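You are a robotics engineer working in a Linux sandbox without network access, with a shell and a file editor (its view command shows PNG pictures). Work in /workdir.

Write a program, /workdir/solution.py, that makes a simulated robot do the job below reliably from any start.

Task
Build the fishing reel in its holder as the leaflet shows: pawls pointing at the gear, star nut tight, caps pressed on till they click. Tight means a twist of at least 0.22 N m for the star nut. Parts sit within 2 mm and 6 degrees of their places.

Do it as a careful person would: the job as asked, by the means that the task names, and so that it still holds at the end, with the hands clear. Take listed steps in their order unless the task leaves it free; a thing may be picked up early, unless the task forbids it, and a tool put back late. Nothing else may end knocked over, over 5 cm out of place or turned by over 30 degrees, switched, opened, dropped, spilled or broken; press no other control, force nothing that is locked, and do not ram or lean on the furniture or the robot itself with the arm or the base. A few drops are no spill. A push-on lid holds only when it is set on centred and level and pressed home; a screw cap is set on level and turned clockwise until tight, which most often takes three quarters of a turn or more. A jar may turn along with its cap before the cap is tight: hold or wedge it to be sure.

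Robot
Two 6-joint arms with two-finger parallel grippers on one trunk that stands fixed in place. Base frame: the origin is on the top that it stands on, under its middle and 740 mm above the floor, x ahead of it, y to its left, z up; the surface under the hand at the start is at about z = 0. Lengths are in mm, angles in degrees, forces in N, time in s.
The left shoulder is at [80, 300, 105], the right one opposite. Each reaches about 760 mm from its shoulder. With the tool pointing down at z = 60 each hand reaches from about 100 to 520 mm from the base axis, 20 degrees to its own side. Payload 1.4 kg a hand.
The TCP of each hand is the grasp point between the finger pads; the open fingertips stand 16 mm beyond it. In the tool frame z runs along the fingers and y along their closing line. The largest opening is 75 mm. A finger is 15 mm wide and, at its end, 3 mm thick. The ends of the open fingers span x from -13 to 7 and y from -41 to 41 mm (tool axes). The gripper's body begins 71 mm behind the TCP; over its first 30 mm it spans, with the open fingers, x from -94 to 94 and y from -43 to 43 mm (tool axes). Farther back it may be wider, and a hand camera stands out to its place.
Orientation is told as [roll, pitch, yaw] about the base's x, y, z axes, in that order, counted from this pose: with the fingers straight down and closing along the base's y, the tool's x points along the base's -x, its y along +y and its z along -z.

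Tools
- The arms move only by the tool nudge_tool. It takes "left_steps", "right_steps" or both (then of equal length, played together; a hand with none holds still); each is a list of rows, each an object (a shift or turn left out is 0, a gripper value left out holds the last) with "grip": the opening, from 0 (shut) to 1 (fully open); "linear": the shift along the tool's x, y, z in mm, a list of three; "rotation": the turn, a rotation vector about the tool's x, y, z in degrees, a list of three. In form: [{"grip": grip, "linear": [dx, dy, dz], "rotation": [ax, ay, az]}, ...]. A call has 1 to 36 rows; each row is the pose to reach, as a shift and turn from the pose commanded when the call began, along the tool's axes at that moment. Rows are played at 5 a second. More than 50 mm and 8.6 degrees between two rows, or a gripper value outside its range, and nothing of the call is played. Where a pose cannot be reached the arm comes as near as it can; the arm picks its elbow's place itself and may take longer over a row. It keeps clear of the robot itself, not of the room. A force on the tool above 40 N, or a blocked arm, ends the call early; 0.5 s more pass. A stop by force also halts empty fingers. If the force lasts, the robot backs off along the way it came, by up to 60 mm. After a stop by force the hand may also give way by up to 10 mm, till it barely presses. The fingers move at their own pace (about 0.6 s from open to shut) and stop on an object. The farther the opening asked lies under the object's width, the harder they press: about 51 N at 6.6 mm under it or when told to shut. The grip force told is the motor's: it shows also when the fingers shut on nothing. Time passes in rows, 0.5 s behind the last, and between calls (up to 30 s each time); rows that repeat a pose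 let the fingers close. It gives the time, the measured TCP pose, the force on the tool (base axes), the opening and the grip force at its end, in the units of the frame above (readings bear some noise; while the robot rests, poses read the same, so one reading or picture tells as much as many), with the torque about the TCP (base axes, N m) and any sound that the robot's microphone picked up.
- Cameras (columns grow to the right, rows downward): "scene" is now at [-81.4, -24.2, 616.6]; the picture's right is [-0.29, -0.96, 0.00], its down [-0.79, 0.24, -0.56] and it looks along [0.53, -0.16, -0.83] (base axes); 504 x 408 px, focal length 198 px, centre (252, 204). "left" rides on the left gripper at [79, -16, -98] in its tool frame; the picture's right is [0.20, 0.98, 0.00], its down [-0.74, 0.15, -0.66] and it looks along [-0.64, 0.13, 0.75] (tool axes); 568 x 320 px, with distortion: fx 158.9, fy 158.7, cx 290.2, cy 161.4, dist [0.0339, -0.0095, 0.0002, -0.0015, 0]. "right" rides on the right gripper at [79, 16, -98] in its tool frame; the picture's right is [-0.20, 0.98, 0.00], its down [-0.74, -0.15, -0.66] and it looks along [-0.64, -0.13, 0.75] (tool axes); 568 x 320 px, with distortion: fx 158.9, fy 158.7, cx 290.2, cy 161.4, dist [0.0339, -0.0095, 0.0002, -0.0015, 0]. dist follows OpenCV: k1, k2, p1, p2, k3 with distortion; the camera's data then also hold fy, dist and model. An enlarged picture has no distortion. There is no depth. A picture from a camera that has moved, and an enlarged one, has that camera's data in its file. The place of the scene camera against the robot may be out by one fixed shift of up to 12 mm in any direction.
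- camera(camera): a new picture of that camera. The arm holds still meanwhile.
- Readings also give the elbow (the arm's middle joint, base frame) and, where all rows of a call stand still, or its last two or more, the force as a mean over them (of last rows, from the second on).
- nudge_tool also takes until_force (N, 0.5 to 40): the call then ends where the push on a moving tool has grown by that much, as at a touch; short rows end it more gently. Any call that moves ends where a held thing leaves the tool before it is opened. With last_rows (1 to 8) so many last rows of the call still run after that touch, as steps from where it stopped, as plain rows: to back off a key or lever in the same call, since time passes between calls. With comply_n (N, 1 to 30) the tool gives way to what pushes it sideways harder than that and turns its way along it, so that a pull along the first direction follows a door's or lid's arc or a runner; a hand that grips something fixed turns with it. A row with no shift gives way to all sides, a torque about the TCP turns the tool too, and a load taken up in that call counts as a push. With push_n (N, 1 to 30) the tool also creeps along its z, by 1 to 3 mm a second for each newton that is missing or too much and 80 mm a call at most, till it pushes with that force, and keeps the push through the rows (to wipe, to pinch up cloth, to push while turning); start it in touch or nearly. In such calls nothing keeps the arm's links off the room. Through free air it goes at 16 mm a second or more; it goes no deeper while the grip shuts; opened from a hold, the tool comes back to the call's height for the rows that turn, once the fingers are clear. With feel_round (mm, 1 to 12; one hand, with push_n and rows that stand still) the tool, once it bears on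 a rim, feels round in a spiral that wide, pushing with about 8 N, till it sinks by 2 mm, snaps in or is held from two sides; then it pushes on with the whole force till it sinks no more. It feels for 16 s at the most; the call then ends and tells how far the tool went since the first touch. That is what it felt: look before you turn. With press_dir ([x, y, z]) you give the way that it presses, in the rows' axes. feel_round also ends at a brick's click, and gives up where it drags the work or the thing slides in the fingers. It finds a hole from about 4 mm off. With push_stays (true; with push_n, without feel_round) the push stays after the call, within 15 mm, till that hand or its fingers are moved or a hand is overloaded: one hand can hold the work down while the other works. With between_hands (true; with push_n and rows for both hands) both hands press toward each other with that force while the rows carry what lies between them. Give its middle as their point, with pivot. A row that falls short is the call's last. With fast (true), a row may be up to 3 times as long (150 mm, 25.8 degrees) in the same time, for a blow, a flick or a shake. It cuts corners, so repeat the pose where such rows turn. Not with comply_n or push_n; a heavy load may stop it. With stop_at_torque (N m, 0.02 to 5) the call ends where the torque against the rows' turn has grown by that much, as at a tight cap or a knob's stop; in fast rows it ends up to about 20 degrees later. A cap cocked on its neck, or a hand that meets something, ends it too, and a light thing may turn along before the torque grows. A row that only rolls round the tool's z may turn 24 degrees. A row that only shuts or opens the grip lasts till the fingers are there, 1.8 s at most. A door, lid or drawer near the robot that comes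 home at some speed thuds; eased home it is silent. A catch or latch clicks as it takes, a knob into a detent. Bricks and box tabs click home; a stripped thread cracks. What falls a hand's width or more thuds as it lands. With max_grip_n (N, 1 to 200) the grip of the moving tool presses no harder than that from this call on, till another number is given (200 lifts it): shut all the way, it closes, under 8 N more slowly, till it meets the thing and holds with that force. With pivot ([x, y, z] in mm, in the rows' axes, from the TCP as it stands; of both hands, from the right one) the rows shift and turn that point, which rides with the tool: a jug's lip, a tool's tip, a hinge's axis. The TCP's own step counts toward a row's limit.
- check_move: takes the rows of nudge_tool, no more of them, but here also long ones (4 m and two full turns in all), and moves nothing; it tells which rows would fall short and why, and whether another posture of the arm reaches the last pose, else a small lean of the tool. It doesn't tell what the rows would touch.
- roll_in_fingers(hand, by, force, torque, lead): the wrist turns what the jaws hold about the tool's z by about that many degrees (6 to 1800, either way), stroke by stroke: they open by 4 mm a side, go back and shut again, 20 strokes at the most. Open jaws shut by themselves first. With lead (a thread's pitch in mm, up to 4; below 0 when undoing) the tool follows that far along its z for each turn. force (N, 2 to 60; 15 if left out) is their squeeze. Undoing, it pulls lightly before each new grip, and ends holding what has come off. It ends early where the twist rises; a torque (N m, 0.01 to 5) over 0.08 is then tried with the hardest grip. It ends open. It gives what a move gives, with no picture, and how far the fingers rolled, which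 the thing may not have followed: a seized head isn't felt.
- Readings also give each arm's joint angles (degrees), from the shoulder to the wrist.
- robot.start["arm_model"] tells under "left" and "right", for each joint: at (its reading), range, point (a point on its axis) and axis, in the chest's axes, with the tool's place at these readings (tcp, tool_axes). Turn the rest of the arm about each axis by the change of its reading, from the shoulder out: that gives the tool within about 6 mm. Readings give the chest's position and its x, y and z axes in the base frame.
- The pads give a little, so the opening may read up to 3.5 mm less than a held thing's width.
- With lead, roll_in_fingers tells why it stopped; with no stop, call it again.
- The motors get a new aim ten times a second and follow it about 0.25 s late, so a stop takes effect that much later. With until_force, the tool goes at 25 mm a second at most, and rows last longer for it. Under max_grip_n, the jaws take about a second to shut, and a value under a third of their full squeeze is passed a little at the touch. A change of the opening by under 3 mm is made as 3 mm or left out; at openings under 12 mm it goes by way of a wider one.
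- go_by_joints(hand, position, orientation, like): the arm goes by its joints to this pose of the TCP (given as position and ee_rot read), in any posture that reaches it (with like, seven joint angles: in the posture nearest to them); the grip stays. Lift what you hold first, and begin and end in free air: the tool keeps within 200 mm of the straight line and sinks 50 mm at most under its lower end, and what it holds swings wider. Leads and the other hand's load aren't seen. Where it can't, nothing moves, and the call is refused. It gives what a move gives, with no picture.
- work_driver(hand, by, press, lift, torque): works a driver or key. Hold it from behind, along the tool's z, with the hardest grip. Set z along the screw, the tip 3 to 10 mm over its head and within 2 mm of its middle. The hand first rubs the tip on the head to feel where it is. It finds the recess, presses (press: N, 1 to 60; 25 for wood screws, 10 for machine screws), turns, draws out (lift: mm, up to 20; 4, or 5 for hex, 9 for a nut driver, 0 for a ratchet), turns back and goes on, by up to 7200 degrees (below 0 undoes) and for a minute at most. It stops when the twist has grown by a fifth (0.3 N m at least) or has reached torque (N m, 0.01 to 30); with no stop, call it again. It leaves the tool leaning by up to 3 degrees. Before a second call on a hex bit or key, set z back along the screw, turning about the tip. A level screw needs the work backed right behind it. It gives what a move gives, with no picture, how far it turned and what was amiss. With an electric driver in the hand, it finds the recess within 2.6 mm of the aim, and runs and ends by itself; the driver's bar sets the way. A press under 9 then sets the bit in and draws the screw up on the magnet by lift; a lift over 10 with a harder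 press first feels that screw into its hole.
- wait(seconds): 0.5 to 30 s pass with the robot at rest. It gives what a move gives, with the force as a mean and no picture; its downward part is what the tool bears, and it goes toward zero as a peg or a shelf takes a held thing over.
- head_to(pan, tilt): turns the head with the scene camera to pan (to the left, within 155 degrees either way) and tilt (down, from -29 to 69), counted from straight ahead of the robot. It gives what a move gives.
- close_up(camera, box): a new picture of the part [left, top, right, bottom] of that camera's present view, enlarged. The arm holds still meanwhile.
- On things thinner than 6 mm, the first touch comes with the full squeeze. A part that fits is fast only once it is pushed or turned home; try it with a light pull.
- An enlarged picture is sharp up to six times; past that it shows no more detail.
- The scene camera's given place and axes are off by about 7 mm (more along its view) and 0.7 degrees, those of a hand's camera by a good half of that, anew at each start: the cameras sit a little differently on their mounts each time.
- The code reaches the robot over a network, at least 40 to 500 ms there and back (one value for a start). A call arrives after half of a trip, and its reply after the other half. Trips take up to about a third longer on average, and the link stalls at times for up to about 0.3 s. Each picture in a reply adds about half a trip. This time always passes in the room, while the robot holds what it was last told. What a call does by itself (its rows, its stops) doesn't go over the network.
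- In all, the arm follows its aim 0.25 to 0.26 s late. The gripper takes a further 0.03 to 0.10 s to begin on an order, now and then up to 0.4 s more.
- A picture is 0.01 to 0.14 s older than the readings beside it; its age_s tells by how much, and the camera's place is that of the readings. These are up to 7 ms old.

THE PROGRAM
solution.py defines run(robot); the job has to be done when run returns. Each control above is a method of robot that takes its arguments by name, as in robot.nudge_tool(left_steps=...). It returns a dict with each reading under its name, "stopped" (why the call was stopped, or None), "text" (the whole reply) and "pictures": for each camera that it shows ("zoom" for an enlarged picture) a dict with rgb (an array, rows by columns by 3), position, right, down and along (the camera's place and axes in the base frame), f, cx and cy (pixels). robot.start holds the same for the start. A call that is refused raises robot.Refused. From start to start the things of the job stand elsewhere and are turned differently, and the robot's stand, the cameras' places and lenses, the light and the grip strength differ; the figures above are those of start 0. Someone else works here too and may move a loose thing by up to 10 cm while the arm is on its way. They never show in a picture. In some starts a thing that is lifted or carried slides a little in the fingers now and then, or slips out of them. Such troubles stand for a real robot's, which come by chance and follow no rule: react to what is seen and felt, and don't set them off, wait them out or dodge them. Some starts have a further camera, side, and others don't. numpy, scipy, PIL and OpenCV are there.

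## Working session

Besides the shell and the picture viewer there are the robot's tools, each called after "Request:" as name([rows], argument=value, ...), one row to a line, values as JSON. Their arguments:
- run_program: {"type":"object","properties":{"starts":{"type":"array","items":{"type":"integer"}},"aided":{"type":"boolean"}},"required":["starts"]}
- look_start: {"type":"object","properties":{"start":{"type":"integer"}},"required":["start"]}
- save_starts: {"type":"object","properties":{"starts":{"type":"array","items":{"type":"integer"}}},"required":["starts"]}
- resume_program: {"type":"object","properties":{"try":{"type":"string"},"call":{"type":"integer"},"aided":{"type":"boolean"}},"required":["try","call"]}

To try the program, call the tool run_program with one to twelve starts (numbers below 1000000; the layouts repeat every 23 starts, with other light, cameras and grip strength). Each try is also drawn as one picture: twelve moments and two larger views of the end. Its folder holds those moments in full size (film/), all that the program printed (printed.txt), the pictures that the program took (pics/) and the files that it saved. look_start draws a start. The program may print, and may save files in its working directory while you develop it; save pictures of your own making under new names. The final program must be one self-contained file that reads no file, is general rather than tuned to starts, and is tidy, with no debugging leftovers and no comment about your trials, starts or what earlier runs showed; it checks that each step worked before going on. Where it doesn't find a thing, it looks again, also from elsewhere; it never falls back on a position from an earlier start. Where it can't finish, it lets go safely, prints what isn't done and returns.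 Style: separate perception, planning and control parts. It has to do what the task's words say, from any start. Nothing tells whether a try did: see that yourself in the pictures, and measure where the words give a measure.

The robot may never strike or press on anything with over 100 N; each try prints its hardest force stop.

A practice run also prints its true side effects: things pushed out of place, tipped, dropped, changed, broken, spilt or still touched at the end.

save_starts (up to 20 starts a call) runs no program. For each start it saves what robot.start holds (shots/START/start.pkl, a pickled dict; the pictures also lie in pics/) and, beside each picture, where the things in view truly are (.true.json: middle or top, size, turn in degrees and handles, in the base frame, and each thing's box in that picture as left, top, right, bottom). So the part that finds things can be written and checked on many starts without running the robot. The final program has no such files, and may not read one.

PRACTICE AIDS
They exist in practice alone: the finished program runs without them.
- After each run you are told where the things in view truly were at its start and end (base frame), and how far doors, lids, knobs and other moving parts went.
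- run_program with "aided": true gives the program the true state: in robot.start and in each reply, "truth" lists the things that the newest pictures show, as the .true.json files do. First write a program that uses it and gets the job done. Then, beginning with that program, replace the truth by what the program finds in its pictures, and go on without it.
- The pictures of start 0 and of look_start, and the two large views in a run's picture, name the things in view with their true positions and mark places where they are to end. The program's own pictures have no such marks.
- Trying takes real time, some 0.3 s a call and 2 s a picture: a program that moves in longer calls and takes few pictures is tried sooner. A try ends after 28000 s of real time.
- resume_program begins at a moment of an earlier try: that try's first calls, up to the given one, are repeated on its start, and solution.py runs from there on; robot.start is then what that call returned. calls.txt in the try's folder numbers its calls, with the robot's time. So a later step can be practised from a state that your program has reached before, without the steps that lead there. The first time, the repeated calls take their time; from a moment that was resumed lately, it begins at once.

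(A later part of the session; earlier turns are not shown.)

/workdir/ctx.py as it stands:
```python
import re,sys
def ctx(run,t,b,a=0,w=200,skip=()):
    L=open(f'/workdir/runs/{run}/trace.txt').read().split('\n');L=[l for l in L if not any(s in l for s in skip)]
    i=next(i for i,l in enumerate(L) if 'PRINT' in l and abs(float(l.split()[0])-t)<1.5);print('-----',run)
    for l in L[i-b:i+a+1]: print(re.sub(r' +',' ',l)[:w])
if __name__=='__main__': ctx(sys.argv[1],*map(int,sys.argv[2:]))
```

Request:
run_program(starts=[161,163,165,166,170,171,174,176,177,182,183,191], aided=true)

```text
start 161: the program ran to its end; ended at 1322 s after 1181 calls; force stops 0; side effects: none; picture: runs/046_start161/film.png
truly, at the start (base frame, mm): reel back plate middle [184.0, -76.0, 49.0], turned 140.0 degrees; check pawl middle [107.0, 82.0, 5.0], turned -32.0 degrees; ratchet gear middle [70.0, 152.0, 5.0], turned 41.0 degrees; ball bearing middle [520.0, -95.0, 4.0], turned 180.0 degrees; line spool middle [628.0, -484.0, 29.0], turned 125.0 degrees; ball bearing middle [349.0, -14.0, 4.0], turned -120.0 degrees; cork washer middle [633.0, -281.0, 17.0], turned -59.0 degrees; pressure plate middle [353.0, -442.0, 4.0], turned 97.0 degrees; spacer sleeve middle [815.0, -326.0, 6.0], turned -22.0 degrees; reel handle middle [764.0, -285.0, 13.0], turned 85.0 degrees; reel handle middle [571.0, -165.0, 13.0], turned -42.0 degrees; line guard middle [391.0, -70.0, 21.0], turned 149.0 degrees; star nut middle [455.0, -388.0, 6.0], turned 153.0 degrees; spindle cap middle [687.0, -345.0, 7.0], turned 49.0 degrees; handle cap middle [493.0, -63.0, 7.0], turned 124.0 degrees; sea line box middle [354.0, 354.0, 55.0], turned -37.0 degrees
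truly, at the end (base frame, mm): reel back plate middle [402.0, -207.0, 67.0], turned -45.0 degrees; ball bearing middle [400.0, -209.0, 68.0], turned 165.0 degrees; line spool middle [399.0, -209.0, 65.0], turned 155.0 degrees; ball bearing middle [400.0, -209.0, 38.0], turned -150.0 degrees; cork washer middle [400.0, -210.0, 74.0], turned -45.0 degrees; pressure plate middle [400.0, -209.0, 79.0], turned 127.0 degrees; spacer sleeve middle [801.0, -326.0, 10.0], turned -65.0 degrees; reel handle middle [369.0, -390.0, 13.0], turned 70.0 degrees; reel handle middle [571.0, -165.0, 13.0], turned -42.0 degrees; line guard middle [391.0, -70.0, 21.0], turned 149.0 degrees; star nut middle [455.0, -388.0, 6.0], turned 153.0 degrees; spindle cap middle [309.0, -339.0, 7.0], turned 35.0 degrees; handle cap middle [493.0, -63.0, 7.0], turned 124.0 degrees; sea line box middle [354.0, 354.0, 55.0], turned -37.0 degrees
247 Once more: the pawl isn't where it was
799 Once more: the sleeve isn't where it was
805 Once more: the sleeve isn't where it was
953 Once more: the sleeve can't be brought to its place
966 Once more: the sleeve can't be brought to its place
980 Once more: the sleeve can't be brought to its place
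993 Once more: the sleeve can't be brought to its place
1007 Once more: the sleeve can't be brought to its place
1020 Once more: the sleeve can't be brought to its place
1034 Once more: the sleeve can't be brought to its place
1047 Once more: the sleeve can't be brought to its place
1060 Once more: the sleeve can't be brought to its place
1073 Once more: the sleeve can't be brought to its place
1087 Once more: the sleeve can't be brought to its place
1100 Once more: the sleeve can't be brought to its place
1113 Once more: the sleeve can't be brought to its place
1126 Once more: the sleeve can't be brought to its place
1140 Once more: the sleeve can't be brought to its place
1153 Once more: the sleeve can't be brought to its place
1166 Once more: the sleeve can't be brought to its place
1180 Once more: the sleeve can't be brought to its place
1194 Once more: the sleeve can't be brought to its place
1207 Once more: the sleeve can't be brought to its place
1220 Once more: the sleeve can't be brought to its place
1233 Once more: the sleeve can't be brought to its place
1246 Once more: the sleeve can't be brought to its place
1260 Once more: the sleeve can't be brought to its place
1273 Once more: the sleeve can't be brought to its place
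1286 Once more: the sleeve can't be brought to its place
1300 Once more: the sleeve can't be brought to its place
1313 Once more: the sleeve can't be brought to its place
1313 Stopped: the sleeve isn't fitted. Not done: sleeve, star nut, spindle cap, handle, handle, handle cap, handle cap, line guard

start 163: the program ran to its end; ended at 1590 s after 1448 calls; force stops 0; side effects: none; picture: runs/046_start163/film.png
truly, at the start (base frame, mm): reel back plate middle [381.0, 310.0, 49.0], turned -69.0 degrees; check pawl middle [275.0, 447.0, 5.0], turned -113.0 degrees; ratchet gear middle [582.0, 357.0, 5.0], turned -23.0 degrees; ball bearing middle [533.0, 398.0, 4.0], turned -103.0 degrees; line spool middle [-79.0, -99.0, 29.0], turned -126.0 degrees; ball bearing middle [695.0, 330.0, 4.0], turned 150.0 degrees; cork washer middle [304.0, -34.0, 17.0], turned -142.0 degrees; pressure plate middle [381.0, 80.0, 4.0], turned -33.0 degrees; spacer sleeve middle [399.0, 2.0, 6.0], turned -176.0 degrees; reel handle middle [167.0, 204.0, 13.0], turned 74.0 degrees; reel handle middle [146.0, 5.0, 13.0], turned -44.0 degrees; line guard middle [198.0, 462.0, 21.0], turned 73.0 degrees; star nut middle [143.0, 127.0, 6.0], turned -119.0 degrees; spindle cap middle [164.0, -157.0, 7.0], turned 95.0 degrees; handle cap middle [581.0, 244.0, 7.0], turned -55.0 degrees; handle cap middle [549.0, 143.0, 7.0], turned 128.0 degrees
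truly, at the end (base frame, mm): reel back plate middle [289.0, 164.0, 67.0], turned -136.0 degrees; check pawl middle [264.0, 145.0, 29.0], turned 42.0 degrees; ratchet gear middle [285.0, 167.0, 30.0], turned -69.0 degrees; ball bearing middle [286.0, 167.0, 38.0], turned -150.0 degrees; line spool middle [286.0, 167.0, 65.0], turned -116.0 degrees; ball bearing middle [286.0, 167.0, 68.0], turned 119.0 degrees; pressure plate middle [286.0, 167.0, 79.0], turned -32.0 degrees; spacer sleeve middle [286.0, 167.0, 89.0], turned -177.0 degrees; reel handle middle [268.0, 131.0, 72.0], turned -57.0 degrees; reel handle middle [304.0, 204.0, 73.0], turned 63.0 degrees; line guard middle [238.0, 216.0, 44.0], turned 44.0 degrees; star nut middle [286.0, 167.0, 101.0], turned -136.0 degrees; spindle cap middle [286.0, 167.0, 115.0], turned 109.0 degrees; handle cap middle [268.0, 130.0, 92.0], turned -112.0 degrees; handle cap middle [304.0, 204.0, 92.0], turned 134.0 degrees; leaflet middle [-241.0, -833.0, 133.0], turned -135.0 degrees
1580 The reel is built.

start 165: the program ran to its end; ended at 1538 s after 1394 calls; force stops 0; side effects: none; picture: runs/046_start165/film.png
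truly, at the start (base frame, mm): reel back plate middle [785.0, 308.0, 49.0], turned -43.0 degrees; check pawl middle [471.0, 322.0, 5.0], turned 72.0 degrees; check pawl middle [480.0, 479.0, 5.0], turned 35.0 degrees; ratchet gear middle [610.0, 314.0, 5.0], turned -20.0 degrees; ball bearing middle [212.0, 318.0, 4.0], turned 120.0 degrees; line spool middle [134.0, 76.0, 29.0], turned 108.0 degrees; ball bearing middle [494.0, 33.0, 4.0], turned -143.0 degrees; cork washer middle [380.0, -3.0, 17.0], turned -151.0 degrees; pressure plate middle [218.0, 238.0, 4.0], turned 56.0 degrees; spacer sleeve middle [314.0, -176.0, 6.0], turned -171.0 degrees; reel handle middle [443.0, 54.0, 13.0], turned 82.0 degrees; reel handle middle [47.0, -107.0, 13.0], turned -55.0 degrees; line guard middle [264.0, 463.0, 21.0], turned -77.0 degrees; star nut middle [173.0, -49.0, 6.0], turned -139.0 degrees; spindle cap middle [218.0, -295.0, 7.0], turned -25.0 degrees; handle cap middle [662.0, 248.0, 7.0], turned -76.0 degrees
truly, at the end (base frame, mm): reel back plate middle [361.0, 164.0, 67.0], turned -136.0 degrees; check pawl middle [335.0, 145.0, 29.0], turned 44.0 degrees; check pawl middle [380.0, 188.0, 29.0], turned -137.0 degrees; ratchet gear middle [358.0, 167.0, 29.0], turned -51.0 degrees; line spool middle [358.0, 167.0, 64.0], turned 47.0 degrees; ball bearing middle [358.0, 167.0, 68.0], turned -128.0 degrees; cork washer middle [358.0, 167.0, 73.0], turned -154.0 degrees; pressure plate middle [358.0, 167.0, 79.0], turned 98.0 degrees; reel handle middle [386.0, 196.0, 72.0], turned 143.0 degrees; reel handle middle [330.0, 137.0, 72.0], turned -25.0 degrees; line guard middle [310.0, 216.0, 44.0], turned -136.0 degrees; star nut middle [358.0, 167.0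, 100.0], turned 136.0 degrees; spindle cap middle [358.0, 167.0, 115.0], turned 123.0 degrees; handle cap middle [330.0, 137.0, 92.0], turned -120.0 degrees; handle cap middle [386.0, 197.0, 92.0], turned -164.0 degrees; leaflet middle [-171.0, -833.0, 133.0], turned -135.0 degrees
1529 The reel is built.

start 166: the program ran to its end; ended at 1596 s after 1368 calls; force stops 0; side effects: none; picture: runs/046_start166/film.png
truly, at the start (base frame, mm): reel back plate middle [184.0, -128.0, 49.0], turned 112.0 degrees; check pawl middle [149.0, 18.0, 5.0], turned -58.0 degrees; check pawl middle [102.0, -35.0, 5.0], turned 116.0 degrees; ratchet gear middle [225.0, 61.0, 5.0], turned 73.0 degrees; ball bearing middle [393.0, -77.0, 4.0], turned 85.0 degrees; line spool middle [509.0, -408.0, 29.0], turned -160.0 degrees; ball bearing middle [296.0, 107.0, 4.0], turned 98.0 degrees; cork washer middle [593.0, -258.0, 17.0], turned -43.0 degrees; pressure plate middle [647.0, -598.0, 4.0], turned 75.0 degrees; spacer sleeve middle [624.0, -210.0, 6.0], turned -47.0 degrees; reel handle middle [506.0, -570.0, 13.0], turned -18.0 degrees; reel handle middle [363.0, -469.0, 13.0], turned -25.0 degrees; line guard middle [50.0, 52.0, 21.0], turned -46.0 degrees; star nut middle [636.0, -343.0, 6.0], turned -173.0 degrees; handle cap middle [357.0, -43.0, 7.0], turned 5.0 degrees; handle cap middle [448.0, -46.0, 7.0], turned -42.0 degrees
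truly, at the end (base frame, mm): reel back plate middle [403.0, -205.0, 67.0], turned -45.0 degrees; ball bearing middle [401.0, -207.0, 68.0], turned -20.0 degrees; line spool middle [401.0, -208.0, 65.0], turned 154.0 degrees; pressure plate middle [401.0, -208.0, 79.0], turned 120.0 degrees; spacer sleeve middle [400.0, -207.0, 89.0], turned -49.0 degrees; reel handle middle [364.0, -190.0, 72.0], turned 33.0 degrees; line guard middle [352.0, -255.0, 44.0], turned 134.0 degrees; star nut middle [400.0, -208.0, 101.0], turned -106.0 degrees; spindle cap middle [400.0, -208.0, 115.0], turned 57.0 degrees; handle cap middle [364.0, -190.0, 92.0], turned -20.0 degrees; handle cap middle [438.0, -226.0, 92.0], turned -69.0 degrees
1589 The reel is built.

start 170: the program ran to its end; ended at 1525 s after 1369 calls; force stops 0; side effects: none; picture: runs/046_start170/film.png
truly, at the start (base frame, mm): reel back plate middle [292.0, 389.0, 49.0], turned 36.0 degrees; check pawl middle [543.0, 375.0, 5.0], turned -83.0 degrees; ratchet gear middle [800.0, 451.0, 5.0], turned 116.0 degrees; ball bearing middle [665.0, 303.0, 4.0], turned 121.0 degrees; line spool middle [165.0, 75.0, 29.0], turned -117.0 degrees; ball bearing middle [431.0, 330.0, 4.0], turned 83.0 degrees; cork washer middle [434.0, 21.0, 17.0], turned -165.0 degrees; pressure plate middle [106.0, -55.0, 4.0], turned -143.0 degrees; spacer sleeve middle [335.0, -89.0, 6.0], turned -141.0 degrees; reel handle middle [76.0, -20.0, 13.0], turned -64.0 degrees; reel handle middle [291.0, -211.0, 13.0], turned -99.0 degrees; line guard middle [500.0, 332.0, 21.0], turned 142.0 degrees; star nut middle [201.0, -129.0, 6.0], turned -76.0 degrees; spindle cap middle [33.0, -104.0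, 7.0], turned -124.0 degrees; handle cap middle [503.0, 121.0, 7.0], turned 160.0 degrees; handle cap middle [529.0, 172.0, 7.0], turned 109.0 degrees
truly, at the end (base frame, mm): reel back plate middle [359.0, 164.0, 67.0], turned -136.0 degrees; check pawl middle [334.0, 145.0, 29.0], turned 45.0 degrees; ball bearing middle [356.0, 167.0, 68.0], turned 91.0 degrees; line spool middle [356.0, 167.0, 65.0], turned -116.0 degrees; ball bearing middle [356.0, 167.0, 38.0], turned 51.0 degrees; cork washer middle [356.0, 167.0, 74.0], turned -151.0 degrees; pressure plate middle [357.0, 167.0, 79.0], turned -83.0 degrees; reel handle middle [375.0, 204.0, 73.0], turned 61.0 degrees; reel handle middle [339.0, 131.0, 72.0], turned -50.0 degrees; line guard middle [309.0, 215.0, 44.0], turned 45.0 degrees; star nut middle [357.0, 167.0, 101.0], turned -75.0 degrees; spindle cap middle [357.0, 167.0, 115.0], turned -170.0 degrees; handle cap middle [338.0, 131.0, 92.0], turned 134.0 degrees; handle cap middle [375.0, 204.0, 92.0], turned 113.0 degrees; leaflet middle [-171.0, -833.0, 133.0], turned -135.0 degrees; lantern hood middle [-361.0, -544.0, 18.0], turned -135.0 degrees
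1516 The reel is built.

start 171: the program ran to its end; ended at 1470 s after 1311 calls; force stops 0; side effects: none; picture: runs/046_start171/film.png
truly, at the start (base frame, mm): reel back plate middle [289.0, 393.0, 49.0], turned 110.0 degrees; check pawl middle [403.0, 592.0, 5.0], turned -135.0 degrees; ratchet gear middle [668.0, 274.0, 5.0], turned 112.0 degrees; line spool middle [197.0, 113.0, 29.0], turned 45.0 degrees; cork washer middle [383.0, 91.0, 17.0], turned -147.0 degrees; pressure plate middle [251.0, -5.0, 4.0], turned 45.0 degrees; spacer sleeve middle [158.0, -69.0, 6.0], turned -12.0 degrees; reel handle middle [341.0, 30.0, 13.0], turned -22.0 degrees; reel handle middle [329.0, -28.0, 13.0], turned -150.0 degrees; line guard middle [742.0, 413.0, 21.0], turned -97.0 degrees; star nut middle [140.0, 15.0, 6.0], turned -105.0 degrees; spindle cap middle [110.0, -54.0, 7.0], turned -76.0 degrees; handle cap middle [526.0, 165.0, 7.0], turned 5.0 degrees; reel grease box middle [325.0, -325.0, 30.0], turned -137.0 degrees; leaflet middle [586.0, -19.0, 133.0], turned -133.0 degrees; washer rest middle [383.0, 91.0, 8.0], turned -147.0 degrees
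truly, at the end (base frame, mm): reel back plate middle [360.0, 235.0, 67.0], turned -136.0 degrees; check pawl middle [335.0, 216.0, 29.0], turned 44.0 degrees; ratchet gear middle [357.0, 238.0, 30.0], turned 109.0 degrees; line spool middle [357.0, 238.0, 65.0], turned 65.0 degrees; pressure plate middle [357.0, 238.0, 79.0], turned 74.0 degrees; reel handle middle [340.0, 201.0, 72.0], turned -91.0 degrees; line guard middle [310.0, 286.0, 44.0], turned -136.0 degrees; star nut middle [357.0, 238.0, 101.0], turned -15.0 degrees; spindle cap middle [357.0, 238.0, 115.0], turned -1.0 degrees; handle cap middle [340.0, 201.0, 92.0], turned 25.0 degrees; leaflet middle [-171.0, -763.0, 133.0], turned -135.0 degrees; lantern hood middle [-361.0, -474.0, 18.0], turned -135.0 degrees; wire guard middle [-410.0, -622.0, 48.0], turned -135.0 degrees
197 Once more: the pawl isn't where it was
1460 The reel is built.

start 174: the program ran to its end; ended at 1767 s after 1282 calls; force stops 0; side effects: none; picture: runs/046_start174/film.png
truly, at the start (base frame, mm): reel back plate middle [480.0, 312.0, 49.0], turned 85.0 degrees; check pawl middle [375.0, 457.0, 5.0], turned -159.0 degrees; check pawl middle [559.0, 425.0, 5.0], turned 122.0 degrees; ratchet gear middle [562.0, 525.0, 5.0], turned 127.0 degrees; ball bearing middle [291.0, 416.0, 4.0], turned 134.0 degrees; line spool middle [234.0, 265.0, 29.0], turned 137.0 degrees; ball bearing middle [414.0, 491.0, 4.0], turned -98.0 degrees; cork washer middle [308.0, -49.0, 17.0], turned -155.0 degrees; pressure plate middle [295.0, 49.0, 4.0], turned -174.0 degrees; reel handle middle [365.0, -83.0, 13.0], turned -167.0 degrees; line guard middle [355.0, 524.0, 21.0], turned 110.0 degrees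; handle cap middle [602.0, 114.0, 7.0], turned -92.0 degrees; handle cap middle [556.0, 131.0, 7.0], turned -97.0 degrees; reel grease box middle [325.0, -396.0, 30.0], turned -137.0 degrees; washer rest middle [308.0, -49.0, 8.0], turned -155.0 degrees; leaflet middle [601.0, -83.0, 133.0], turned -135.0 degrees
truly, at the end (base frame, mm): reel back plate middle [359.0, 164.0, 67.0], turned -136.0 degrees; check pawl middle [335.0, 145.0, 29.0], turned 43.0 degrees; check pawl middle [379.0, 189.0, 29.0], turned -135.0 degrees; ratchet gear middle [357.0, 167.0, 29.0], turned 61.0 degrees; ball bearing middle [357.0, 167.0, 38.0], turned 77.0 degrees; line spool middle [357.0, 167.0, 64.0], turned 42.0 degrees; ball bearing middle [357.0, 167.0, 68.0], turned -144.0 degrees; pressure plate middle [357.0, 167.0, 79.0], turned -167.0 degrees; line guard middle [309.0, 216.0, 44.0], turned 45.0 degrees; handle cap middle [327.0, 140.0, 92.0], turned -124.0 degrees; handle cap middle [387.0, 195.0, 92.0], turned -84.0 degrees; leaflet middle [-171.0, -833.0, 133.0], turned -135.0 degrees; reel grease box middle [325.0, -396.0, 30.0], turned -137.0 degrees; lantern hood middle [-361.0, -544.0, 18.0], turned -135.0 degrees
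1756 The reel is built.

start 176: the program ran to its end; ended at 1998 s after 1477 calls; force stops 0; side effects: none; picture: runs/046_start176/film.png
truly, at the start (base frame, mm): reel back plate middle [258.0, -54.0, 49.0], turned 128.0 degrees; check pawl middle [66.0, -62.0, 5.0], turned 102.0 degrees; ratchet gear middle [257.0, 126.0, 5.0], turned 138.0 degrees; ball bearing middle [156.0, 177.0, 4.0], turned -78.0 degrees; line spool middle [345.0, -383.0, 29.0], turned 36.0 degrees; ball bearing middle [204.0, 211.0, 4.0], turned 71.0 degrees; cork washer middle [597.0, -292.0, 17.0], turned -63.0 degrees; pressure plate middle [540.0, -113.0, 4.0], turned -140.0 degrees; spacer sleeve middle [518.0, -477.0, 6.0], turned 75.0 degrees; reel handle middle [807.0, -388.0, 13.0], turned 93.0 degrees; line guard middle [264.0, -317.0, 21.0], turned -64.0 degrees; star nut middle [545.0, -349.0, 6.0], turned -165.0 degrees; spindle cap middle [740.0, -485.0, 7.0], turned 51.0 degrees; handle cap middle [338.0, 88.0, 7.0], turned -114.0 degrees; handle cap middle [420.0, -1.0, 7.0], turned -26.0 degrees; sea line box middle [354.0, 354.0, 55.0], turned -37.0 degrees
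truly, at the end (base frame, mm): reel back plate middle [402.0, -205.0, 67.0], turned -46.0 degrees; ratchet gear middle [399.0, -208.0, 30.0], turned 88.0 degrees; line spool middle [400.0, -208.0, 65.0], turned -27.0 degrees; ball bearing middle [400.0, -208.0, 38.0], turned 9.0 degrees; cork washer middle [400.0, -208.0, 74.0], turned -46.0 degrees; pressure plate middle [399.0, -208.0, 79.0], turned -157.0 degrees; reel handle middle [363.0, -189.0, 72.0], turned 115.0 degrees; line guard middle [350.0, -255.0, 44.0], turned -46.0 degrees; star nut middle [399.0, -208.0, 101.0], turned -167.0 degrees; spindle cap middle [399.0, -208.0, 115.0], turned 67.0 degrees; handle cap middle [436.0, -226.0, 92.0], turned -157.0 degrees; handle cap middle [363.0, -189.0, 92.0], turned -53.0 degrees
902 Once more: the sleeve isn't where it was
1988 The reel is built.

start 177: the program ran to its end; ended at 1657 s after 1433 calls; force stops 0; side effects: none; picture: runs/046_start177/film.png
truly, at the start (base frame, mm): reel back plate middle [515.0, 390.0, 49.0], turned -135.0 degrees; check pawl middle [385.0, 499.0, 5.0], turned 14.0 degrees; check pawl middle [408.0, 448.0, 5.0], turned -116.0 degrees; line spool middle [240.0, 133.0, 29.0], turned 130.0 degrees; ball bearing middle [541.0, 224.0, 4.0], turned -21.0 degrees; cork washer middle [343.0, 35.0, 17.0], turned -152.0 degrees; pressure plate middle [218.0, -174.0, 4.0], turned 113.0 degrees; spacer sleeve middle [175.0, -35.0, 6.0], turned 66.0 degrees; reel handle middle [433.0, 75.0, 13.0], turned 141.0 degrees; reel handle middle [64.0, 67.0, 13.0], turned 129.0 degrees; line guard middle [647.0, 319.0, 21.0], turned 119.0 degrees; star nut middle [29.0, 161.0, 6.0], turned 158.0 degrees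; spindle cap middle [103.0, -151.0, 7.0], turned -24.0 degrees; handle cap middle [608.0, 294.0, 7.0], turned 70.0 degrees; handle cap middle [428.0, 358.0, 7.0], turned -142.0 degrees; reel grease box middle [325.0, -325.0, 30.0], turned -137.0 degrees
truly, at the end (base frame, mm): reel back plate middle [359.0, 235.0, 67.0], turned -136.0 degrees; check pawl middle [379.0, 260.0, 29.0], turned -137.0 degrees; check pawl middle [334.0, 216.0, 29.0], turned 43.0 degrees; line spool middle [356.0, 237.0, 64.0], turned -121.0 degrees; cork washer middle [356.0, 238.0, 73.0], turned -137.0 degrees; pressure plate middle [356.0, 237.0, 79.0], turned 158.0 degrees; reel handle middle [335.0, 202.0, 72.0], turned 79.0 degrees; reel handle middle [378.0, 272.0, 72.0], turned -141.0 degrees; line guard middle [309.0, 287.0, 44.0], turned 44.0 degrees; star nut middle [356.0, 238.0, 100.0], turned -161.0 degrees; spindle cap middle [356.0, 238.0, 115.0], turned 65.0 degrees; handle cap middle [378.0, 272.0, 92.0], turned 70.0 degrees; handle cap middle [335.0, 202.0, 92.0], turned 157.0 degrees; leaflet middle [-171.0, -763.0, 133.0], turned -135.0 degrees; lantern hood middle [-361.0, -474.0, 18.0], turned -135.0 degrees; reel grease box middle [325.0, -325.0, 30.0], turned -137.0 degrees
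1648 The reel is built.

start 182: the program ran to its end; ended at 3842 s after 2641 calls; force stops 0; side effects: none; picture: runs/046_start182/film.png
truly, at the start (base frame, mm): reel back plate middle [190.0, -12.0, 49.0], turned -47.0 degrees; check pawl middle [136.0, 157.0, 5.0], turned -41.0 degrees; check pawl middle [352.0, 199.0, 5.0], turned 34.0 degrees; ratchet gear middle [418.0, 165.0, 5.0], turned 37.0 degrees; ball bearing middle [428.0, -100.0, 4.0], turned 149.0 degrees; line spool middle [241.0, -692.0, 29.0], turned -100.0 degrees; ball bearing middle [366.0, 3.0, 4.0], turned 59.0 degrees; cork washer middle [369.0, -374.0, 17.0], turned -84.0 degrees; pressure plate middle [436.0, -233.0, 4.0], turned -35.0 degrees; spacer sleeve middle [332.0, -278.0, 6.0], turned 47.0 degrees; reel handle middle [483.0, -543.0, 13.0], turned 64.0 degrees; reel handle middle [86.0, -588.0, 13.0], turned 176.0 degrees; line guard middle [353.0, 301.0, 21.0], turned 119.0 degrees; star nut middle [317.0, -513.0, 6.0], turned -169.0 degrees; spindle cap middle [318.0, -458.0, 7.0], turned -2.0 degrees; handle cap middle [329.0, 136.0, 7.0], turned -18.0 degrees
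truly, at the end (base frame, mm): reel back plate middle [290.0, -180.0, 67.0], turned -90.0 degrees; check pawl middle [296.0, -193.0, 30.0], turned 163.0 degrees; check pawl middle [287.0, -211.0, 29.0], turned 89.0 degrees; ratchet gear middle [418.0, 165.0, 5.0], turned 37.0 degrees; ball bearing middle [428.0, -100.0, 4.0], turned 149.0 degrees; line spool middle [241.0, -692.0, 29.0], turned -100.0 degrees; ball bearing middle [366.0, 3.0, 4.0], turned 59.0 degrees; cork washer middle [369.0, -374.0, 17.0], turned -84.0 degrees; pressure plate middle [436.0, -233.0, 4.0], turned -35.0 degrees; spacer sleeve middle [332.0, -278.0, 6.0], turned 47.0 degrees; reel handle middle [86.0, -588.0, 13.0], turned 176.0 degrees; line guard middle [353.0, 301.0, 21.0], turned 119.0 degrees; star nut middle [317.0, -513.0, 6.0], turned -169.0 degrees; spindle cap middle [318.0, -458.0, 7.0], turned -2.0 degrees; handle cap middle [329.0, 136.0, 7.0], turned -18.0 degrees; handle cap middle [360.0, 63.0, 7.0], turned -23.0 degrees
219 Once more: the pawl isn't on its seat
682 Once more: the pawl can't be brought to its place
722 Once more: the tipped pawl 90 isn't where it was
749 Once more: the tipped pawl 90 isn't where it was
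892 Once more: the tipped pawl 90 isn't where it was
912 Once more: the tipped pawl 90 isn't where it was
1010 Once more: the pawl isn't where it was
1083 Once more: the tipped pawl 90 isn't where it was
1275 Once more: the tipped pawl 90 isn't where it was
1482 Once more: the tipped pawl 90 isn't where it was
1510 Once more: the tipped pawl 90 isn't where it was
1740 Once more: the pawl isn't where it was
1762 Once more: the pawl isn't where it was
1766 Once more: the pawl isn't where it was
1837 Once more: the pawl can't be brought to its place
1876 Once more: the tipped pawl 90 isn't where it was
1889 Once more: the tipped pawl 90 isn't where it was
2150 Once more: the tipped pawl 90 isn't where it was
2156 Once more: the tipped pawl 90 isn't where it was
2275 Once more: the tipped pawl 90 isn't where it was
2549 Once more: the tipped pawl 90 isn't where it was
2970 Once more: the pawl can't be brought to its place
3010 Once more: the tipped pawl 90 isn't where it was
3023 Once more: the tipped pawl 90 isn't where it was
3312 Once more: the pawl can't be brought to its place
3353 Once more: the tipped pawl 90 isn't where it was
3367 Once more: the tipped pawl 90 isn't where it was
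3638 Once more: the pawl can't be brought to its place
3679 Once more: the tipped pawl 90 isn't where it was
3761 Once more: the tipped pawl 90 isn't where it was
3830 Once more: the tipped pawl 90 isn't where it was
3830 Stopped: the pawl isn't fitted. Not done: pawl, gear, bearing, spool, bearing, cork washer, pressure plate, sleeve, star nut, spindle cap, handle, handle, handle cap, handle cap, line guard

start 183: the program ran to its end; ended at 1730 s after 1507 calls; force stops 0; side effects: none; picture: runs/046_start183/film.png
truly, at the start (base frame, mm): reel back plate middle [302.0, 340.0, 49.0], turned -84.0 degrees; check pawl middle [330.0, 529.0, 5.0], turned -107.0 degrees; ratchet gear middle [363.0, 645.0, 5.0], turned 172.0 degrees; ball bearing middle [527.0, 392.0, 4.0], turned 0.0 degrees; line spool middle [132.0, 89.0, 29.0], turned 65.0 degrees; ball bearing middle [182.0, 559.0, 4.0], turned 90.0 degrees; cork washer middle [444.0, 16.0, 17.0], turned -58.0 degrees; pressure plate middle [419.0, 138.0, 4.0], turned -128.0 degrees; spacer sleeve middle [219.0, -131.0, 6.0], turned -144.0 degrees; reel handle middle [186.0, -313.0, 13.0], turned 122.0 degrees; reel handle middle [551.0, -235.0, 13.0], turned 171.0 degrees; line guard middle [209.0, 225.0, 21.0], turned -105.0 degrees; star nut middle [332.0, -81.0, 6.0], turned 111.0 degrees; spindle cap middle [337.0, -173.0, 7.0], turned -18.0 degrees; handle cap middle [484.0, 382.0, 7.0], turned -121.0 degrees; handle cap middle [483.0, 246.0, 7.0], turned -84.0 degrees
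truly, at the end (base frame, mm): reel back plate middle [289.0, 121.0, 67.0], turned -91.0 degrees; check pawl middle [285.0, 90.0, 29.0], turned 86.0 degrees; ratchet gear middle [285.0, 121.0, 30.0], turned 111.0 degrees; ball bearing middle [285.0, 121.0, 68.0], turned -63.0 degrees; line spool middle [285.0, 121.0, 65.0], turned 109.0 degrees; cork washer middle [285.0, 121.0, 74.0], turned -92.0 degrees; pressure plate middle [285.0, 121.0, 79.0], turned -144.0 degrees; line guard middle [217.0, 122.0, 44.0], turned 89.0 degrees; star nut middle [285.0, 121.0, 101.0], turned 150.0 degrees; spindle cap middle [285.0, 121.0, 115.0], turned 10.0 degrees; handle cap middle [272.0, 160.0, 92.0], turned -177.0 degrees; handle cap middle [299.0, 82.0, 92.0], turned -51.0 degrees; lantern hood middle [280.0, -890.0, 18.0], turned -90.0 degrees
702 Once more: the cork washer isn't between the fingers
723 Once more: the cork washer isn't between the fingers
1720 The reel is built.

start 191: the program ran to its end; ended at 2405 s after 2136 calls; force stops 0; side effects: none; picture: runs/046_start191/film.png
truly, at the start (base frame, mm): reel back plate middle [789.0, 315.0, 49.0], turned -47.0 degrees; check pawl middle [598.0, 294.0, 5.0], turned 11.0 degrees; ratchet gear middle [711.0, 413.0, 5.0], turned -67.0 degrees; ball bearing middle [469.0, 189.0, 4.0], turned 110.0 degrees; line spool middle [172.0, 192.0, 29.0], turned -115.0 degrees; ball bearing middle [534.0, 221.0, 4.0], turned -72.0 degrees; cork washer middle [193.0, -16.0, 17.0], turned -148.0 degrees; reel handle middle [325.0, 298.0, 13.0], turned 5.0 degrees; reel handle middle [316.0, -10.0, 13.0], turned 24.0 degrees; line guard middle [420.0, 260.0, 21.0], turned 2.0 degrees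; star nut middle [220.0, -220.0, 6.0], turned -32.0 degrees; handle cap middle [613.0, 227.0, 7.0], turned -149.0 degrees; handle cap middle [514.0, 144.0, 7.0], turned -72.0 degrees; reel grease box middle [325.0, -396.0, 30.0], turned -137.0 degrees; washer rest middle [193.0, -16.0, 8.0], turned -148.0 degrees; leaflet middle [596.0, -64.0, 133.0], turned -131.0 degrees
truly, at the end (base frame, mm): reel back plate middle [359.0, 164.0, 67.0], turned -136.0 degrees; check pawl middle [334.0, 145.0, 29.0], turned 44.0 degrees; ratchet gear middle [357.0, 167.0, 29.0], turned -117.0 degrees; ball bearing middle [356.0, 167.0, 68.0], turned 50.0 degrees; line spool middle [356.0, 167.0, 64.0], turned -135.0 degrees; cork washer middle [357.0, 167.0, 74.0], turned -120.0 degrees; reel handle middle [328.0, 139.0, 72.0], turned -98.0 degrees; line guard middle [309.0, 216.0, 44.0], turned -136.0 degrees; star nut middle [357.0, 167.0, 100.0], turned -94.0 degrees; handle cap middle [327.0, 138.0, 92.0], turned -180.0 degrees; handle cap middle [385.0, 196.0, 92.0], turned -85.0 degrees; leaflet middle [-171.0, -833.0, 133.0], turned -135.0 degrees; lantern hood middle [-361.0, -544.0, 18.0], turned -135.0 degrees; reel grease box middle [325.0, -396.0, 30.0], turned -137.0 degrees
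520 Once more: the pawl has to be taken anew
1212 Once more: the sleeve isn't where it was
1712 Once more: the arm was stopped on its way
1751 Once more: the arm was stopped on its way
1787 Once more: the arm was stopped on its way
1853 Once more: the arm was stopped on its way
1897 Once more: no free way for the arm
1946 Once more: the arm was stopped on its way
1987 Once more: the arm was stopped on its way
2395 The reel is built.
```

```bash
cd /workdir && python3 ctx.py 046_start182 219 75 6 190 2>/dev/null || cat ctx.py
```

```text
----- 046_start182
 159.2 TEXT right hand out of reach, approached as far as the arm can: row 4 (row 4: the arm would meet the robot's body; short by 3.0 mm and 0.0 degrees)
 160.1 slide [-0.1 -0.5 -9.7] miss [0.4 0.6 7.9] 0.30 F [-1.1 1.7 5.7] tip z 5.35
 161.1 slide [-0.4 -0.5 -2.4] miss [-0.1 0.6 2.5] 0.30 F [-1. -0.1 5.4] tip z 5.45
 162.1 slide [ 0.1 -0.5 -2.5] miss [0.6 0.5 2.5] 0.40 F [-0.1 2.6 5.3] tip z 5.43
 162.1 TRUTH check pawl (137.0, 159.0, 5.0) -46.00
 163.5 closed 12.80 59.10
 163.5 TRUTH check pawl (137.0, 159.0, 14.0) -46.00
 164.9 slide [ 0. 0. 12.] miss [-0.2 -0.1 -1.2] 0.10 F [ 0.1 -0.1 -0.6] load z 10.82
 164.9 held #42 pawl 0.74 gap 12.80 d [ 2.3 -0.9 -0.6] [1.1 0.2 5.6] wide 0.74
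 164.9 travel right [[228, -248, 203], [285, -214, 153]]
 164.9 TRUTH check pawl (244.0, -214.0, 165.0) 130.00 tilt 6
 173.7 TRUTH check pawl (283.0, -205.0, 141.0) 90.00 tilt 1
 176.1 held #43 pawl 0.69 gap 12.80 d [0.1 0. 0. ] [-0.1 -0.2 -0.2] wide 0.71
 176.1 follow #44 holder ok 0.74 312 tool [-0.1 3.3 3.3] [ 0.6 -0. -0. ] thing [ 0. -0.] 0.00
 176.1 follow #45 back plate ok 0.73 777 tool [-0.6 -0.2 -0.2] [ 0. -0.2 0. ] thing [ 1.4 -0. ] 0.00
 176.1 follow #46 back plate FAIL 0.00 0 tool [0. 0. 0.] [0. 0. 0.] thing [0. 0.] 0.00
 176.1 TRUTH check pawl (286.0, -207.0, 133.0) 90.00 tilt 1
 178.1 slide [ 1.7 -2.4 -8.5] miss [0.3 0.9 0.8] 0.20 F [0.5 1. 1.1] load z 124.84
 178.1 TRUTH check pawl (287.0, -209.0, 54.0) 89.00 tilt 1
 180.3 slide [ -0.3 -0.9 -78.1] miss [ 0.1 -0.5 -1.2] 0.30 F [-0.9 0.7 0.6] load z 45.46
 180.3 held #47 pawl 0.48 gap 12.80 d [ 0.4 -0.1 0. ] [-0.1 -0.1 -0.3] wide 0.54
 180.3 follow #48 holder ok 0.75 320 tool [ 0.5 -0.4 0.7] [-0. -0.2 -0. ] thing [-0. 0.] 0.00
 180.3 follow #49 back plate ok 0.71 1065 tool [ 0. -0.3 -0.4] [ 0.1 -0.1 0. ] thing [-0. 0.] 0.20
 180.3 follow #50 back plate ok 0.51 486 tool [0. 0.1 0.1] [ 0. -0.1 0. ] thing [-0.8 0.1] 0.00
 180.3 TRUTH check pawl (286.0, -209.0, 49.0) 89.00 tilt 1
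 182.0 slide [-1.2 0.9 -4.1] miss [ 0.3 0.5 -0.8] 0.20 F [ 0. 0. -0.3] load z 40.93
 182.0 held #51 pawl 0.64 gap 12.80 d [-0.3 0. -0. ] [0.1 0. 0.1] wide 0.71
 182.0 follow #52 holder ok 0.71 344 tool [ 0.2 -0.6 0.2] [-0.1 -0. -0. ] thing [-0.1 0.3] 0.20
 182.0 follow #53 back plate ok 0.69 1087 tool [-0. -0.2 -0.3] [ 0. -0. 0.] thing [0.4 0.4] 0.10
 182.0 follow #54 back plate ok 0.53 448 tool [ 0. -0. 0.1] [-0. -0. 0.] thing [-0.2 1.1] -0.00
 182.0 TRUTH check pawl (286.0, -207.0, 45.0) 89.00 tilt 1
 183.6 slide [-0.3 2.2 -3.8] miss [-0.2 -0.4 -0.3] 0.50 F [-1.3 0.9 0.2] load z 36.90
 183.6 held #55 pawl 0.66 gap 12.80 d [-0.1 -0.1 -0. ] [ 0.2 0.1 -0.1] wide 0.48
 183.6 follow #56 holder ok 0.73 346 tool [ 0.1 -0.1 0.1] [-0. -0. -0.] thing [-0. 0.1] 0.00
 183.6 follow #57 back plate ok 0.68 1095 tool [-0. -0. -0.2] [ 0. -0. 0.] thing [ 0.3 -1. ] 0.00
 183.6 follow #58 back plate ok 0.55 445 tool [-0.1 0.1 0.1] [-0. 0. 0.] thing [ 0.9 -0.1] -0.00
 183.6 TRUTH check pawl (287.0, -207.0, 44.0) 89.00 tilt 1
 185.4 slide [ 1.4 -0.6 -0.3] miss [ 0.5 -0.5 0.5] 0.20 F [ 1.8 1.1 -0.6] load z 37.16
 186.4 slide [-0.5 0.5 -0.5] miss [0.1 0.3 0.1] 0.50 F [0.9 0.5 0.8] load z 36.75
 186.4 TRUTH check pawl (287.0, -207.0, 39.0) 89.00 tilt 1
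 188.2 slide [-0. -0.3 -9.1] miss [ 0.8 -0.2 3.8] 0.30 F [-1.1 -0.1 5.1] load z 31.44
 189.2 slide [-0.7 0.2 7.3] miss [-0.7 -0.5 -1. ] 0.40 F [ 0.1 0.2 -1.3] load z 37.67
 189.2 held #59 pawl 0.44 gap 12.80 d [-0.3 -0.3 -0.1] [ 0. 0.1 -0.5] wide 0.44
 189.2 follow #60 holder ok 0.73 342 tool [-0.2 0.6 -0.3] [0. 0. 0.] thing [ 0. -0.1] -0.10
 189.2 follow #61 back plate ok 0.68 1096 tool [ 0.1 -0.1 -0.3] [ 0. -0. -0.] thing [-0.6 -0.3] -0.10
 189.2 follow #62 back plate ok 0.55 443 tool [-0.1 0.1 0.1] [-0. 0. 0.] thing [ 0.8 -0. ] 0.00
 189.2 TRUTH check pawl (288.0, -207.0, 46.0) 89.00 tilt 1
 190.9 slide [ 1. -0.1 -0.1] miss [ 1.1 -0.2 0.4] 0.30 F [1.5 1.1 0.8] load z 37.56
 190.9 TRUTH check pawl (287.0, -207.0, 45.0) 89.00 tilt 1
 190.9 held #63 pawl 0.00 gap 12.80 d [0. 0. 0.] [0. 0. 0.] wide 0.00
 190.9 follow #64 holder ok 0.73 346 tool [-0.7 0.1 -0. ] [-0. 0.1 0. ] thing [ 0.2 -0.1] -0.10
 190.9 follow #65 back plate ok 0.68 1096 tool [ 0.1 -0.1 -0.2] [ 0. -0. 0.] thing [-0.4 -0.1] -0.10
 190.9 follow #66 back plate ok 0.55 448 tool [-0. 0.1 0.1] [-0. 0. -0.] thing [ 0.6 -0.1] 0.00
 193.3 slide [-0.2 0.1 -9.7] miss [-1.2 0.6 3.3] 0.20 F [-0.1 0.4 6.3] load z 31.04
 194.7 slide [ 1.2 -0.6 -7.2] miss [-0.7 -0.3 7.2] 0.20 F [0.4 0.1 9.6] load z 31.04
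 196.3 slide [ 0.7 0.4 -6. ] miss [-0.7 0.1 6. ] 0.30 F [ 0.9 -0.5 8.8] load z 31.04
 196.3 TRUTH check pawl (287.0, -207.0, 39.0) 88.00 tilt 1
 197.9 slide [ 0.7 -0.1 -6. ] miss [-1.2 0.3 5.3] 0.20 F [ 0.8 -1.4 13.7] load z 30.34 push 5.00
 197.9 TRUTH check pawl (287.0, -207.0, 39.0) 88.00 tilt 2
 199.5 slide [ 1.3 -0.3 -6. ] miss [-1.4 0. 5.6] 0.40 F [-2.4 -0.7 17.1] load z 29.93 push 9.30
 201.1 slide [ 1.5 -0. -6. ] miss [-1.5 0. 5. ] 0.30 F [-0.6 -0.6 20.7] load z 28.95 push 13.50
 202.7 slide [ 1.5 -0. -6. ] miss [-1.4 -0.2 6.1] 0.20 F [-0.6 -0.1 21.2] load z 29.04 push 13.50
 203.7 TRUTH check pawl (289.0, -203.0, 30.0) 117.00 tilt 90
 204.9 TRUTH check pawl (289.0, -203.0, 30.0) 116.00 tilt 90
 205.9 slide [0. 0. 5.] miss [-0.9 0.1 0.9] 0.10 F [-0.4 0.4 -1.1] tip z 41.74
 207.4 travel right [[287, -214, 170], [263, -240, 170], [263, -240, 103]]
 215.5 follow #67 holder ok 0.67 456 tool [-0. -1.5 0.1] [-0.2 0. -0. ] thing [-0. 0.] 0.00
 215.5 follow #68 back plate ok 0.62 655 tool [ 0.2 0. -0.3] [ 0. -0. -0.] thing [-0.6 0.8] -0.00
 215.5 follow #69 back plate ok 0.64 821 tool [ 0. 0.1 -0.2] [-0. -0. -0.] thing [ 0.1 -0.1] 0.10
 215.5 MEASURE #70 pawl 0.23 56 [ 0.2 0.2 -4.5] -28.60 1.00 rival 0.21
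 215.5 travel right [[248, -254, 138]]
 219.1 follow #71 holder ok 0.67 430 tool [-0.3 0.3 0.1] [0.1 0. 0.1] thing [ 0. -0.1] -0.10
 219.1 follow #72 back plate ok 0.63 603 tool [ 0. 0.1 -0.1] [-0. -0. 0.] thing [-0. -0.] -0.10
 219.1 follow #73 back plate ok 0.65 964 tool [ 0. 0.1 -0.1] [-0. -0. 0.] thing [ 0.1 -0.1] 0.00
 219.1 MEASURE #74 pawl 0.25 55 [-0.5 -0.3 -3.5] -4.00 0.60 rival 0.20
 219.1 PRINT Once more: the pawl isn't on its seat
 219.1 travel right [[227, -275, 145]]
 222.3 follow #75 holder ok 0.70 502 tool [0.1 0.1 0.1] [ 0. -0. 0.] thing [-0.1 -0.7] -0.10
 222.3 follow #76 sleeve ok 0.68 109 tool [-0. 0. 0.] [-0. 0. 0.] thing [ 0.2 -0.6] 0.00
 222.3 follow #77 washer rest ok 0.60 159 tool [ 0. -0. 0.] [0. 0. 0.] thing [-0.8 -1.4] -0.60
 222.3 follow #78 cork washer ok 0.67 56 tool [0. 0. 0.1] [-0. -0. 0.] thing [-1.2 -1. ] 0.00
 222.3 round #79 ['holder 0.63 [ 285.5 -180.9]', 'sleeve 0.67 [ 333. -278.8]', 'washer rest 0.63 [ 369.6 -376. ]', 'cork washer 0.63 [ 369.2 -375.6]', 'bearing 0.65 [ 430.3 -100.3]'] err [-0
```

```bash
cd /workdir && cat f.sh show.py; ./f.sh 046_start182 125,164 200 | grep -v "TEXT stops"
```

```text
#!/bin/bash
# f.sh RUN from,to [width]
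sed -n "$2p" /workdir/runs/$1/trace.txt | sed -E 's/\[ +/[/g; s/ +/ /g; s/\. / /g; s/\.\]/]/g; s/\.0,/,/g; s/\.0\)/)/g' | cut -c1-${3:-220}
from lab import *
a=sys.argv;show(a[1],[int(x) for x in a[4:]],int(a[2]),w=int(a[3]))
 178.1 slide [1.7 -2.4 -8.5] miss [0.3 0.9 0.8] 0.20 F [0.5 1 1.1] load z 124.84
 178.1 TRUTH check pawl (287, -209, 54) 89.00 tilt 1
 180.3 slide [-0.3 -0.9 -78.1] miss [0.1 -0.5 -1.2] 0.30 F [-0.9 0.7 0.6] load z 45.46
 180.3 held #47 pawl 0.48 gap 12.80 d [0.4 -0.1 0 ] [-0.1 -0.1 -0.3] wide 0.54
 180.3 follow #48 holder ok 0.75 320 tool [0.5 -0.4 0.7] [-0 -0.2 -0 ] thing [-0 0] 0.00
 180.3 follow #49 back plate ok 0.71 1065 tool [0 -0.3 -0.4] [0.1 -0.1 0 ] thing [-0 0] 0.20
 180.3 follow #50 back plate ok 0.51 486 tool [0 0.1 0.1] [0 -0.1 0 ] thing [-0.8 0.1] 0.00
 180.3 TRUTH check pawl (286, -209, 49) 89.00 tilt 1
 182.0 slide [-1.2 0.9 -4.1] miss [0.3 0.5 -0.8] 0.20 F [0 0 -0.3] load z 40.93
 182.0 held #51 pawl 0.64 gap 12.80 d [-0.3 0 -0 ] [0.1 0 0.1] wide 0.71
 182.0 follow #52 holder ok 0.71 344 tool [0.2 -0.6 0.2] [-0.1 -0 -0 ] thing [-0.1 0.3] 0.20
 182.0 follow #53 back plate ok 0.69 1087 tool [-0 -0.2 -0.3] [0 -0 0] thing [0.4 0.4] 0.10
 182.0 follow #54 back plate ok 0.53 448 tool [0 -0 0.1] [-0 -0 0] thing [-0.2 1.1] -0.00
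 182.0 TRUTH check pawl (286, -207, 45) 89.00 tilt 1
 183.6 slide [-0.3 2.2 -3.8] miss [-0.2 -0.4 -0.3] 0.50 F [-1.3 0.9 0.2] load z 36.90
 183.6 held #55 pawl 0.66 gap 12.80 d [-0.1 -0.1 -0 ] [0.2 0.1 -0.1] wide 0.48
 183.6 follow #56 holder ok 0.73 346 tool [0.1 -0.1 0.1] [-0 -0 -0] thing [-0 0.1] 0.00
 183.6 follow #57 back plate ok 0.68 1095 tool [-0 -0 -0.2] [0 -0 0] thing [0.3 -1 ] 0.00
 183.6 follow #58 back plate ok 0.55 445 tool [-0.1 0.1 0.1] [-0 0 0] thing [0.9 -0.1] -0.00
 183.6 TRUTH check pawl (287, -207, 44) 89.00 tilt 1
 185.4 slide [1.4 -0.6 -0.3] miss [0.5 -0.5 0.5] 0.20 F [1.8 1.1 -0.6] load z 37.16
 186.4 slide [-0.5 0.5 -0.5] miss [0.1 0.3 0.1] 0.50 F [0.9 0.5 0.8] load z 36.75
 186.4 TRUTH check pawl (287, -207, 39) 89.00 tilt 1
 188.2 slide [-0 -0.3 -9.1] miss [0.8 -0.2 3.8] 0.30 F [-1.1 -0.1 5.1] load z 31.44
 189.2 slide [-0.7 0.2 7.3] miss [-0.7 -0.5 -1 ] 0.40 F [0.1 0.2 -1.3] load z 37.67
 189.2 held #59 pawl 0.44 gap 12.80 d [-0.3 -0.3 -0.1] [0 0.1 -0.5] wide 0.44
 189.2 follow #60 holder ok 0.73 342 tool [-0.2 0.6 -0.3] [0 0 0] thing [0 -0.1] -0.10
 189.2 follow #61 back plate ok 0.68 1096 tool [0.1 -0.1 -0.3] [0 -0 -0] thing [-0.6 -0.3] -0.10
 189.2 follow #62 back plate ok 0.55 443 tool [-0.1 0.1 0.1] [-0 0 0] thing [0.8 -0 ] 0.00
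 189.2 TRUTH check pawl (288, -207, 46) 89.00 tilt 1
 190.9 slide [1 -0.1 -0.1] miss [1.1 -0.2 0.4] 0.30 F [1.5 1.1 0.8] load z 37.56
 190.9 TRUTH check pawl (287, -207, 45) 89.00 tilt 1
 190.9 held #63 pawl 0.00 gap 12.80 d [0 0 0] [0 0 0] wide 0.00
 190.9 follow #64 holder ok 0.73 346 tool [-0.7 0.1 -0 ] [-0 0.1 0 ] thing [0.2 -0.1] -0.10
 190.9 follow #65 back plate ok 0.68 1096 tool [0.1 -0.1 -0.2] [0 -0 0] thing [-0.4 -0.1] -0.10
 190.9 follow #66 back plate ok 0.55 448 tool [-0 0.1 0.1] [-0 0 -0] thing [0.6 -0.1] 0.00
 193.3 slide [-0.2 0.1 -9.7] miss [-1.2 0.6 3.3] 0.20 F [-0.1 0.4 6.3] load z 31.04
 194.7 slide [1.2 -0.6 -7.2] miss [-0.7 -0.3 7.2] 0.20 F [0.4 0.1 9.6] load z 31.04
 196.3 slide [0.7 0.4 -6 ] miss [-0.7 0.1 6 ] 0.30 F [0.9 -0.5 8.8] load z 31.04
 196.3 TRUTH check pawl (287, -207, 39) 88.00 tilt 1
```

```bash
cd /workdir && ./f.sh 046_start182 80,112 200 | grep -v "TEXT stops"; python3 show.py 046_start182 3 520 42 43 51 55 59 63
```

```text
 123.6 TRUTH reel back plate (289, -180, 79) -90.00
 124.6 slide [-0.9 -0.7 -0 ] miss [0.1 -0.2 -0.7] 0.10 F [0.8 -0.4 -1.5] load z 31.26
 124.6 TRUTH reel back plate (290, -180, 73) -90.00 tilt 1
 126.2 slide [-0.1 0.2 -8.3] miss [0.9 0.1 1.4] 0.40 F [-0.1 0.6 -0.6] load z 24.36
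 126.2 TRUTH reel back plate (290, -180, 68) -90.00 tilt 1
 127.8 slide [-0.8 -0.1 -6.3] miss [1 0.3 1.7] 0.50 F [0.1 -0.4 0.3] load z 19.67
 128.8 slide [-0.9 -0.3 -1.6] miss [0.9 0.4 1.7] 0.50 F [0.1 0.4 -1.3] load z 19.67
 128.8 TRUTH reel back plate (290, -180, 67) -90.00
 130.4 slide [-0.8 -0.4 -6 ] miss [1.5 0.9 5.4] 0.70 F [-1.8 -1.4 2.1] load z 19.07
 132.1 slide [-1.3 -0.9 -6 ] miss [1.4 0.6 5.7] 0.60 F [2.3 0.2 8.2] load z 18.76 push 3.00
 137.2 slide [0 0 58.5] miss [-0.1 -0.8 -2.6] 0.20 F [-0.1 0.6 -0.9] tip z 118.28
 137.2 follow #36 holder ok 0.69 414 tool [-0.4 0.4 0.1] [0.1 0 0 ] thing [0 -0] -0.10
 137.2 MEASURE #37 back plate 0.74 509 [-0 1.1 1.3] -0.10 0.20 rival 0.37
 137.2 ==== FIT 1 pawl call 146 cpu 58
 137.2 plan pawl ('right', 7.7, 10)
 137.2 plan pawl None
 140.1 travel right [[254, -197, 135], [87, -128, 206], [127, 125, 79]]
 147.1 follow #38 pawl ok 0.74 65 tool [-0.5 -1.2 -1 ] [-0.2 0 -0 ] thing [-0.8 7 ] 3.20
 147.1 round #39 ['pawl 0.67 [132.5 166.9]'] err [0 0.6 0 0.5 0.4 -1.6 0.7 -1.4 2.8]
 148.7 plan pawl ('right', 8, 10)
 148.7 PICK right pawl [132.5 166.9 0 ] r 472 way 69 lean 10 spare 6.00
 148.7 travel right [[134, 165, 35]]
 153.0 follow #40 pawl ok 0.70 122 tool [2.9 1.3 -2.2] [0 -0.2 -0 ] thing [-6.4 -0.7] 0.80
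 154.6 slide [-10.4 -5 1.1] miss [0.7 -3.5 -7 ] 1.10 F [0.3 1.6 0.5] tip z 11.80
 155.6 slide [-0.7 3.2 7 ] miss [0 -1.6 -2.4] 0.40 F [1.2 2 -0.3] tip z 16.49
 156.6 slide [-0 1.4 -3.6] miss [-0.1 -0.5 -1.8] 0.20 F [0.9 1.8 -0.3] tip z 11.21
 156.6 follow #41 pawl ok 0.66 145 tool [-0.3 -0.1 -1 ] [-0 0 -0] thing [-0 0.1] 0.20
 157.8 slide [0.3 0.6 -3.2] miss [0.1 0.5 0.2] 0.20 F [0.2 3.8 0.1] tip z 7.18
 159.2 TEXT right hand out of reach, approached as far as the arm can: row 4 (row 4: the arm would meet the robot's body; short by 3.0 mm and 0.0 degrees)
 160.1 slide [-0.1 -0.5 -9.7] miss [0.4 0.6 7.9] 0.30 F [-1.1 1.7 5.7] tip z 5.35
 161.1 slide [-0.4 -0.5 -2.4] miss [-0.1 0.6 2.5] 0.30 F [-1 -0.1 5.4] tip z 5.45
 162.1 slide [0.1 -0.5 -2.5] miss [0.6 0.5 2.5] 0.40 F [-0.1 2.6 5.3] tip z 5.43
 162.1 TRUTH check pawl (137, 159, 5) -46.00
```

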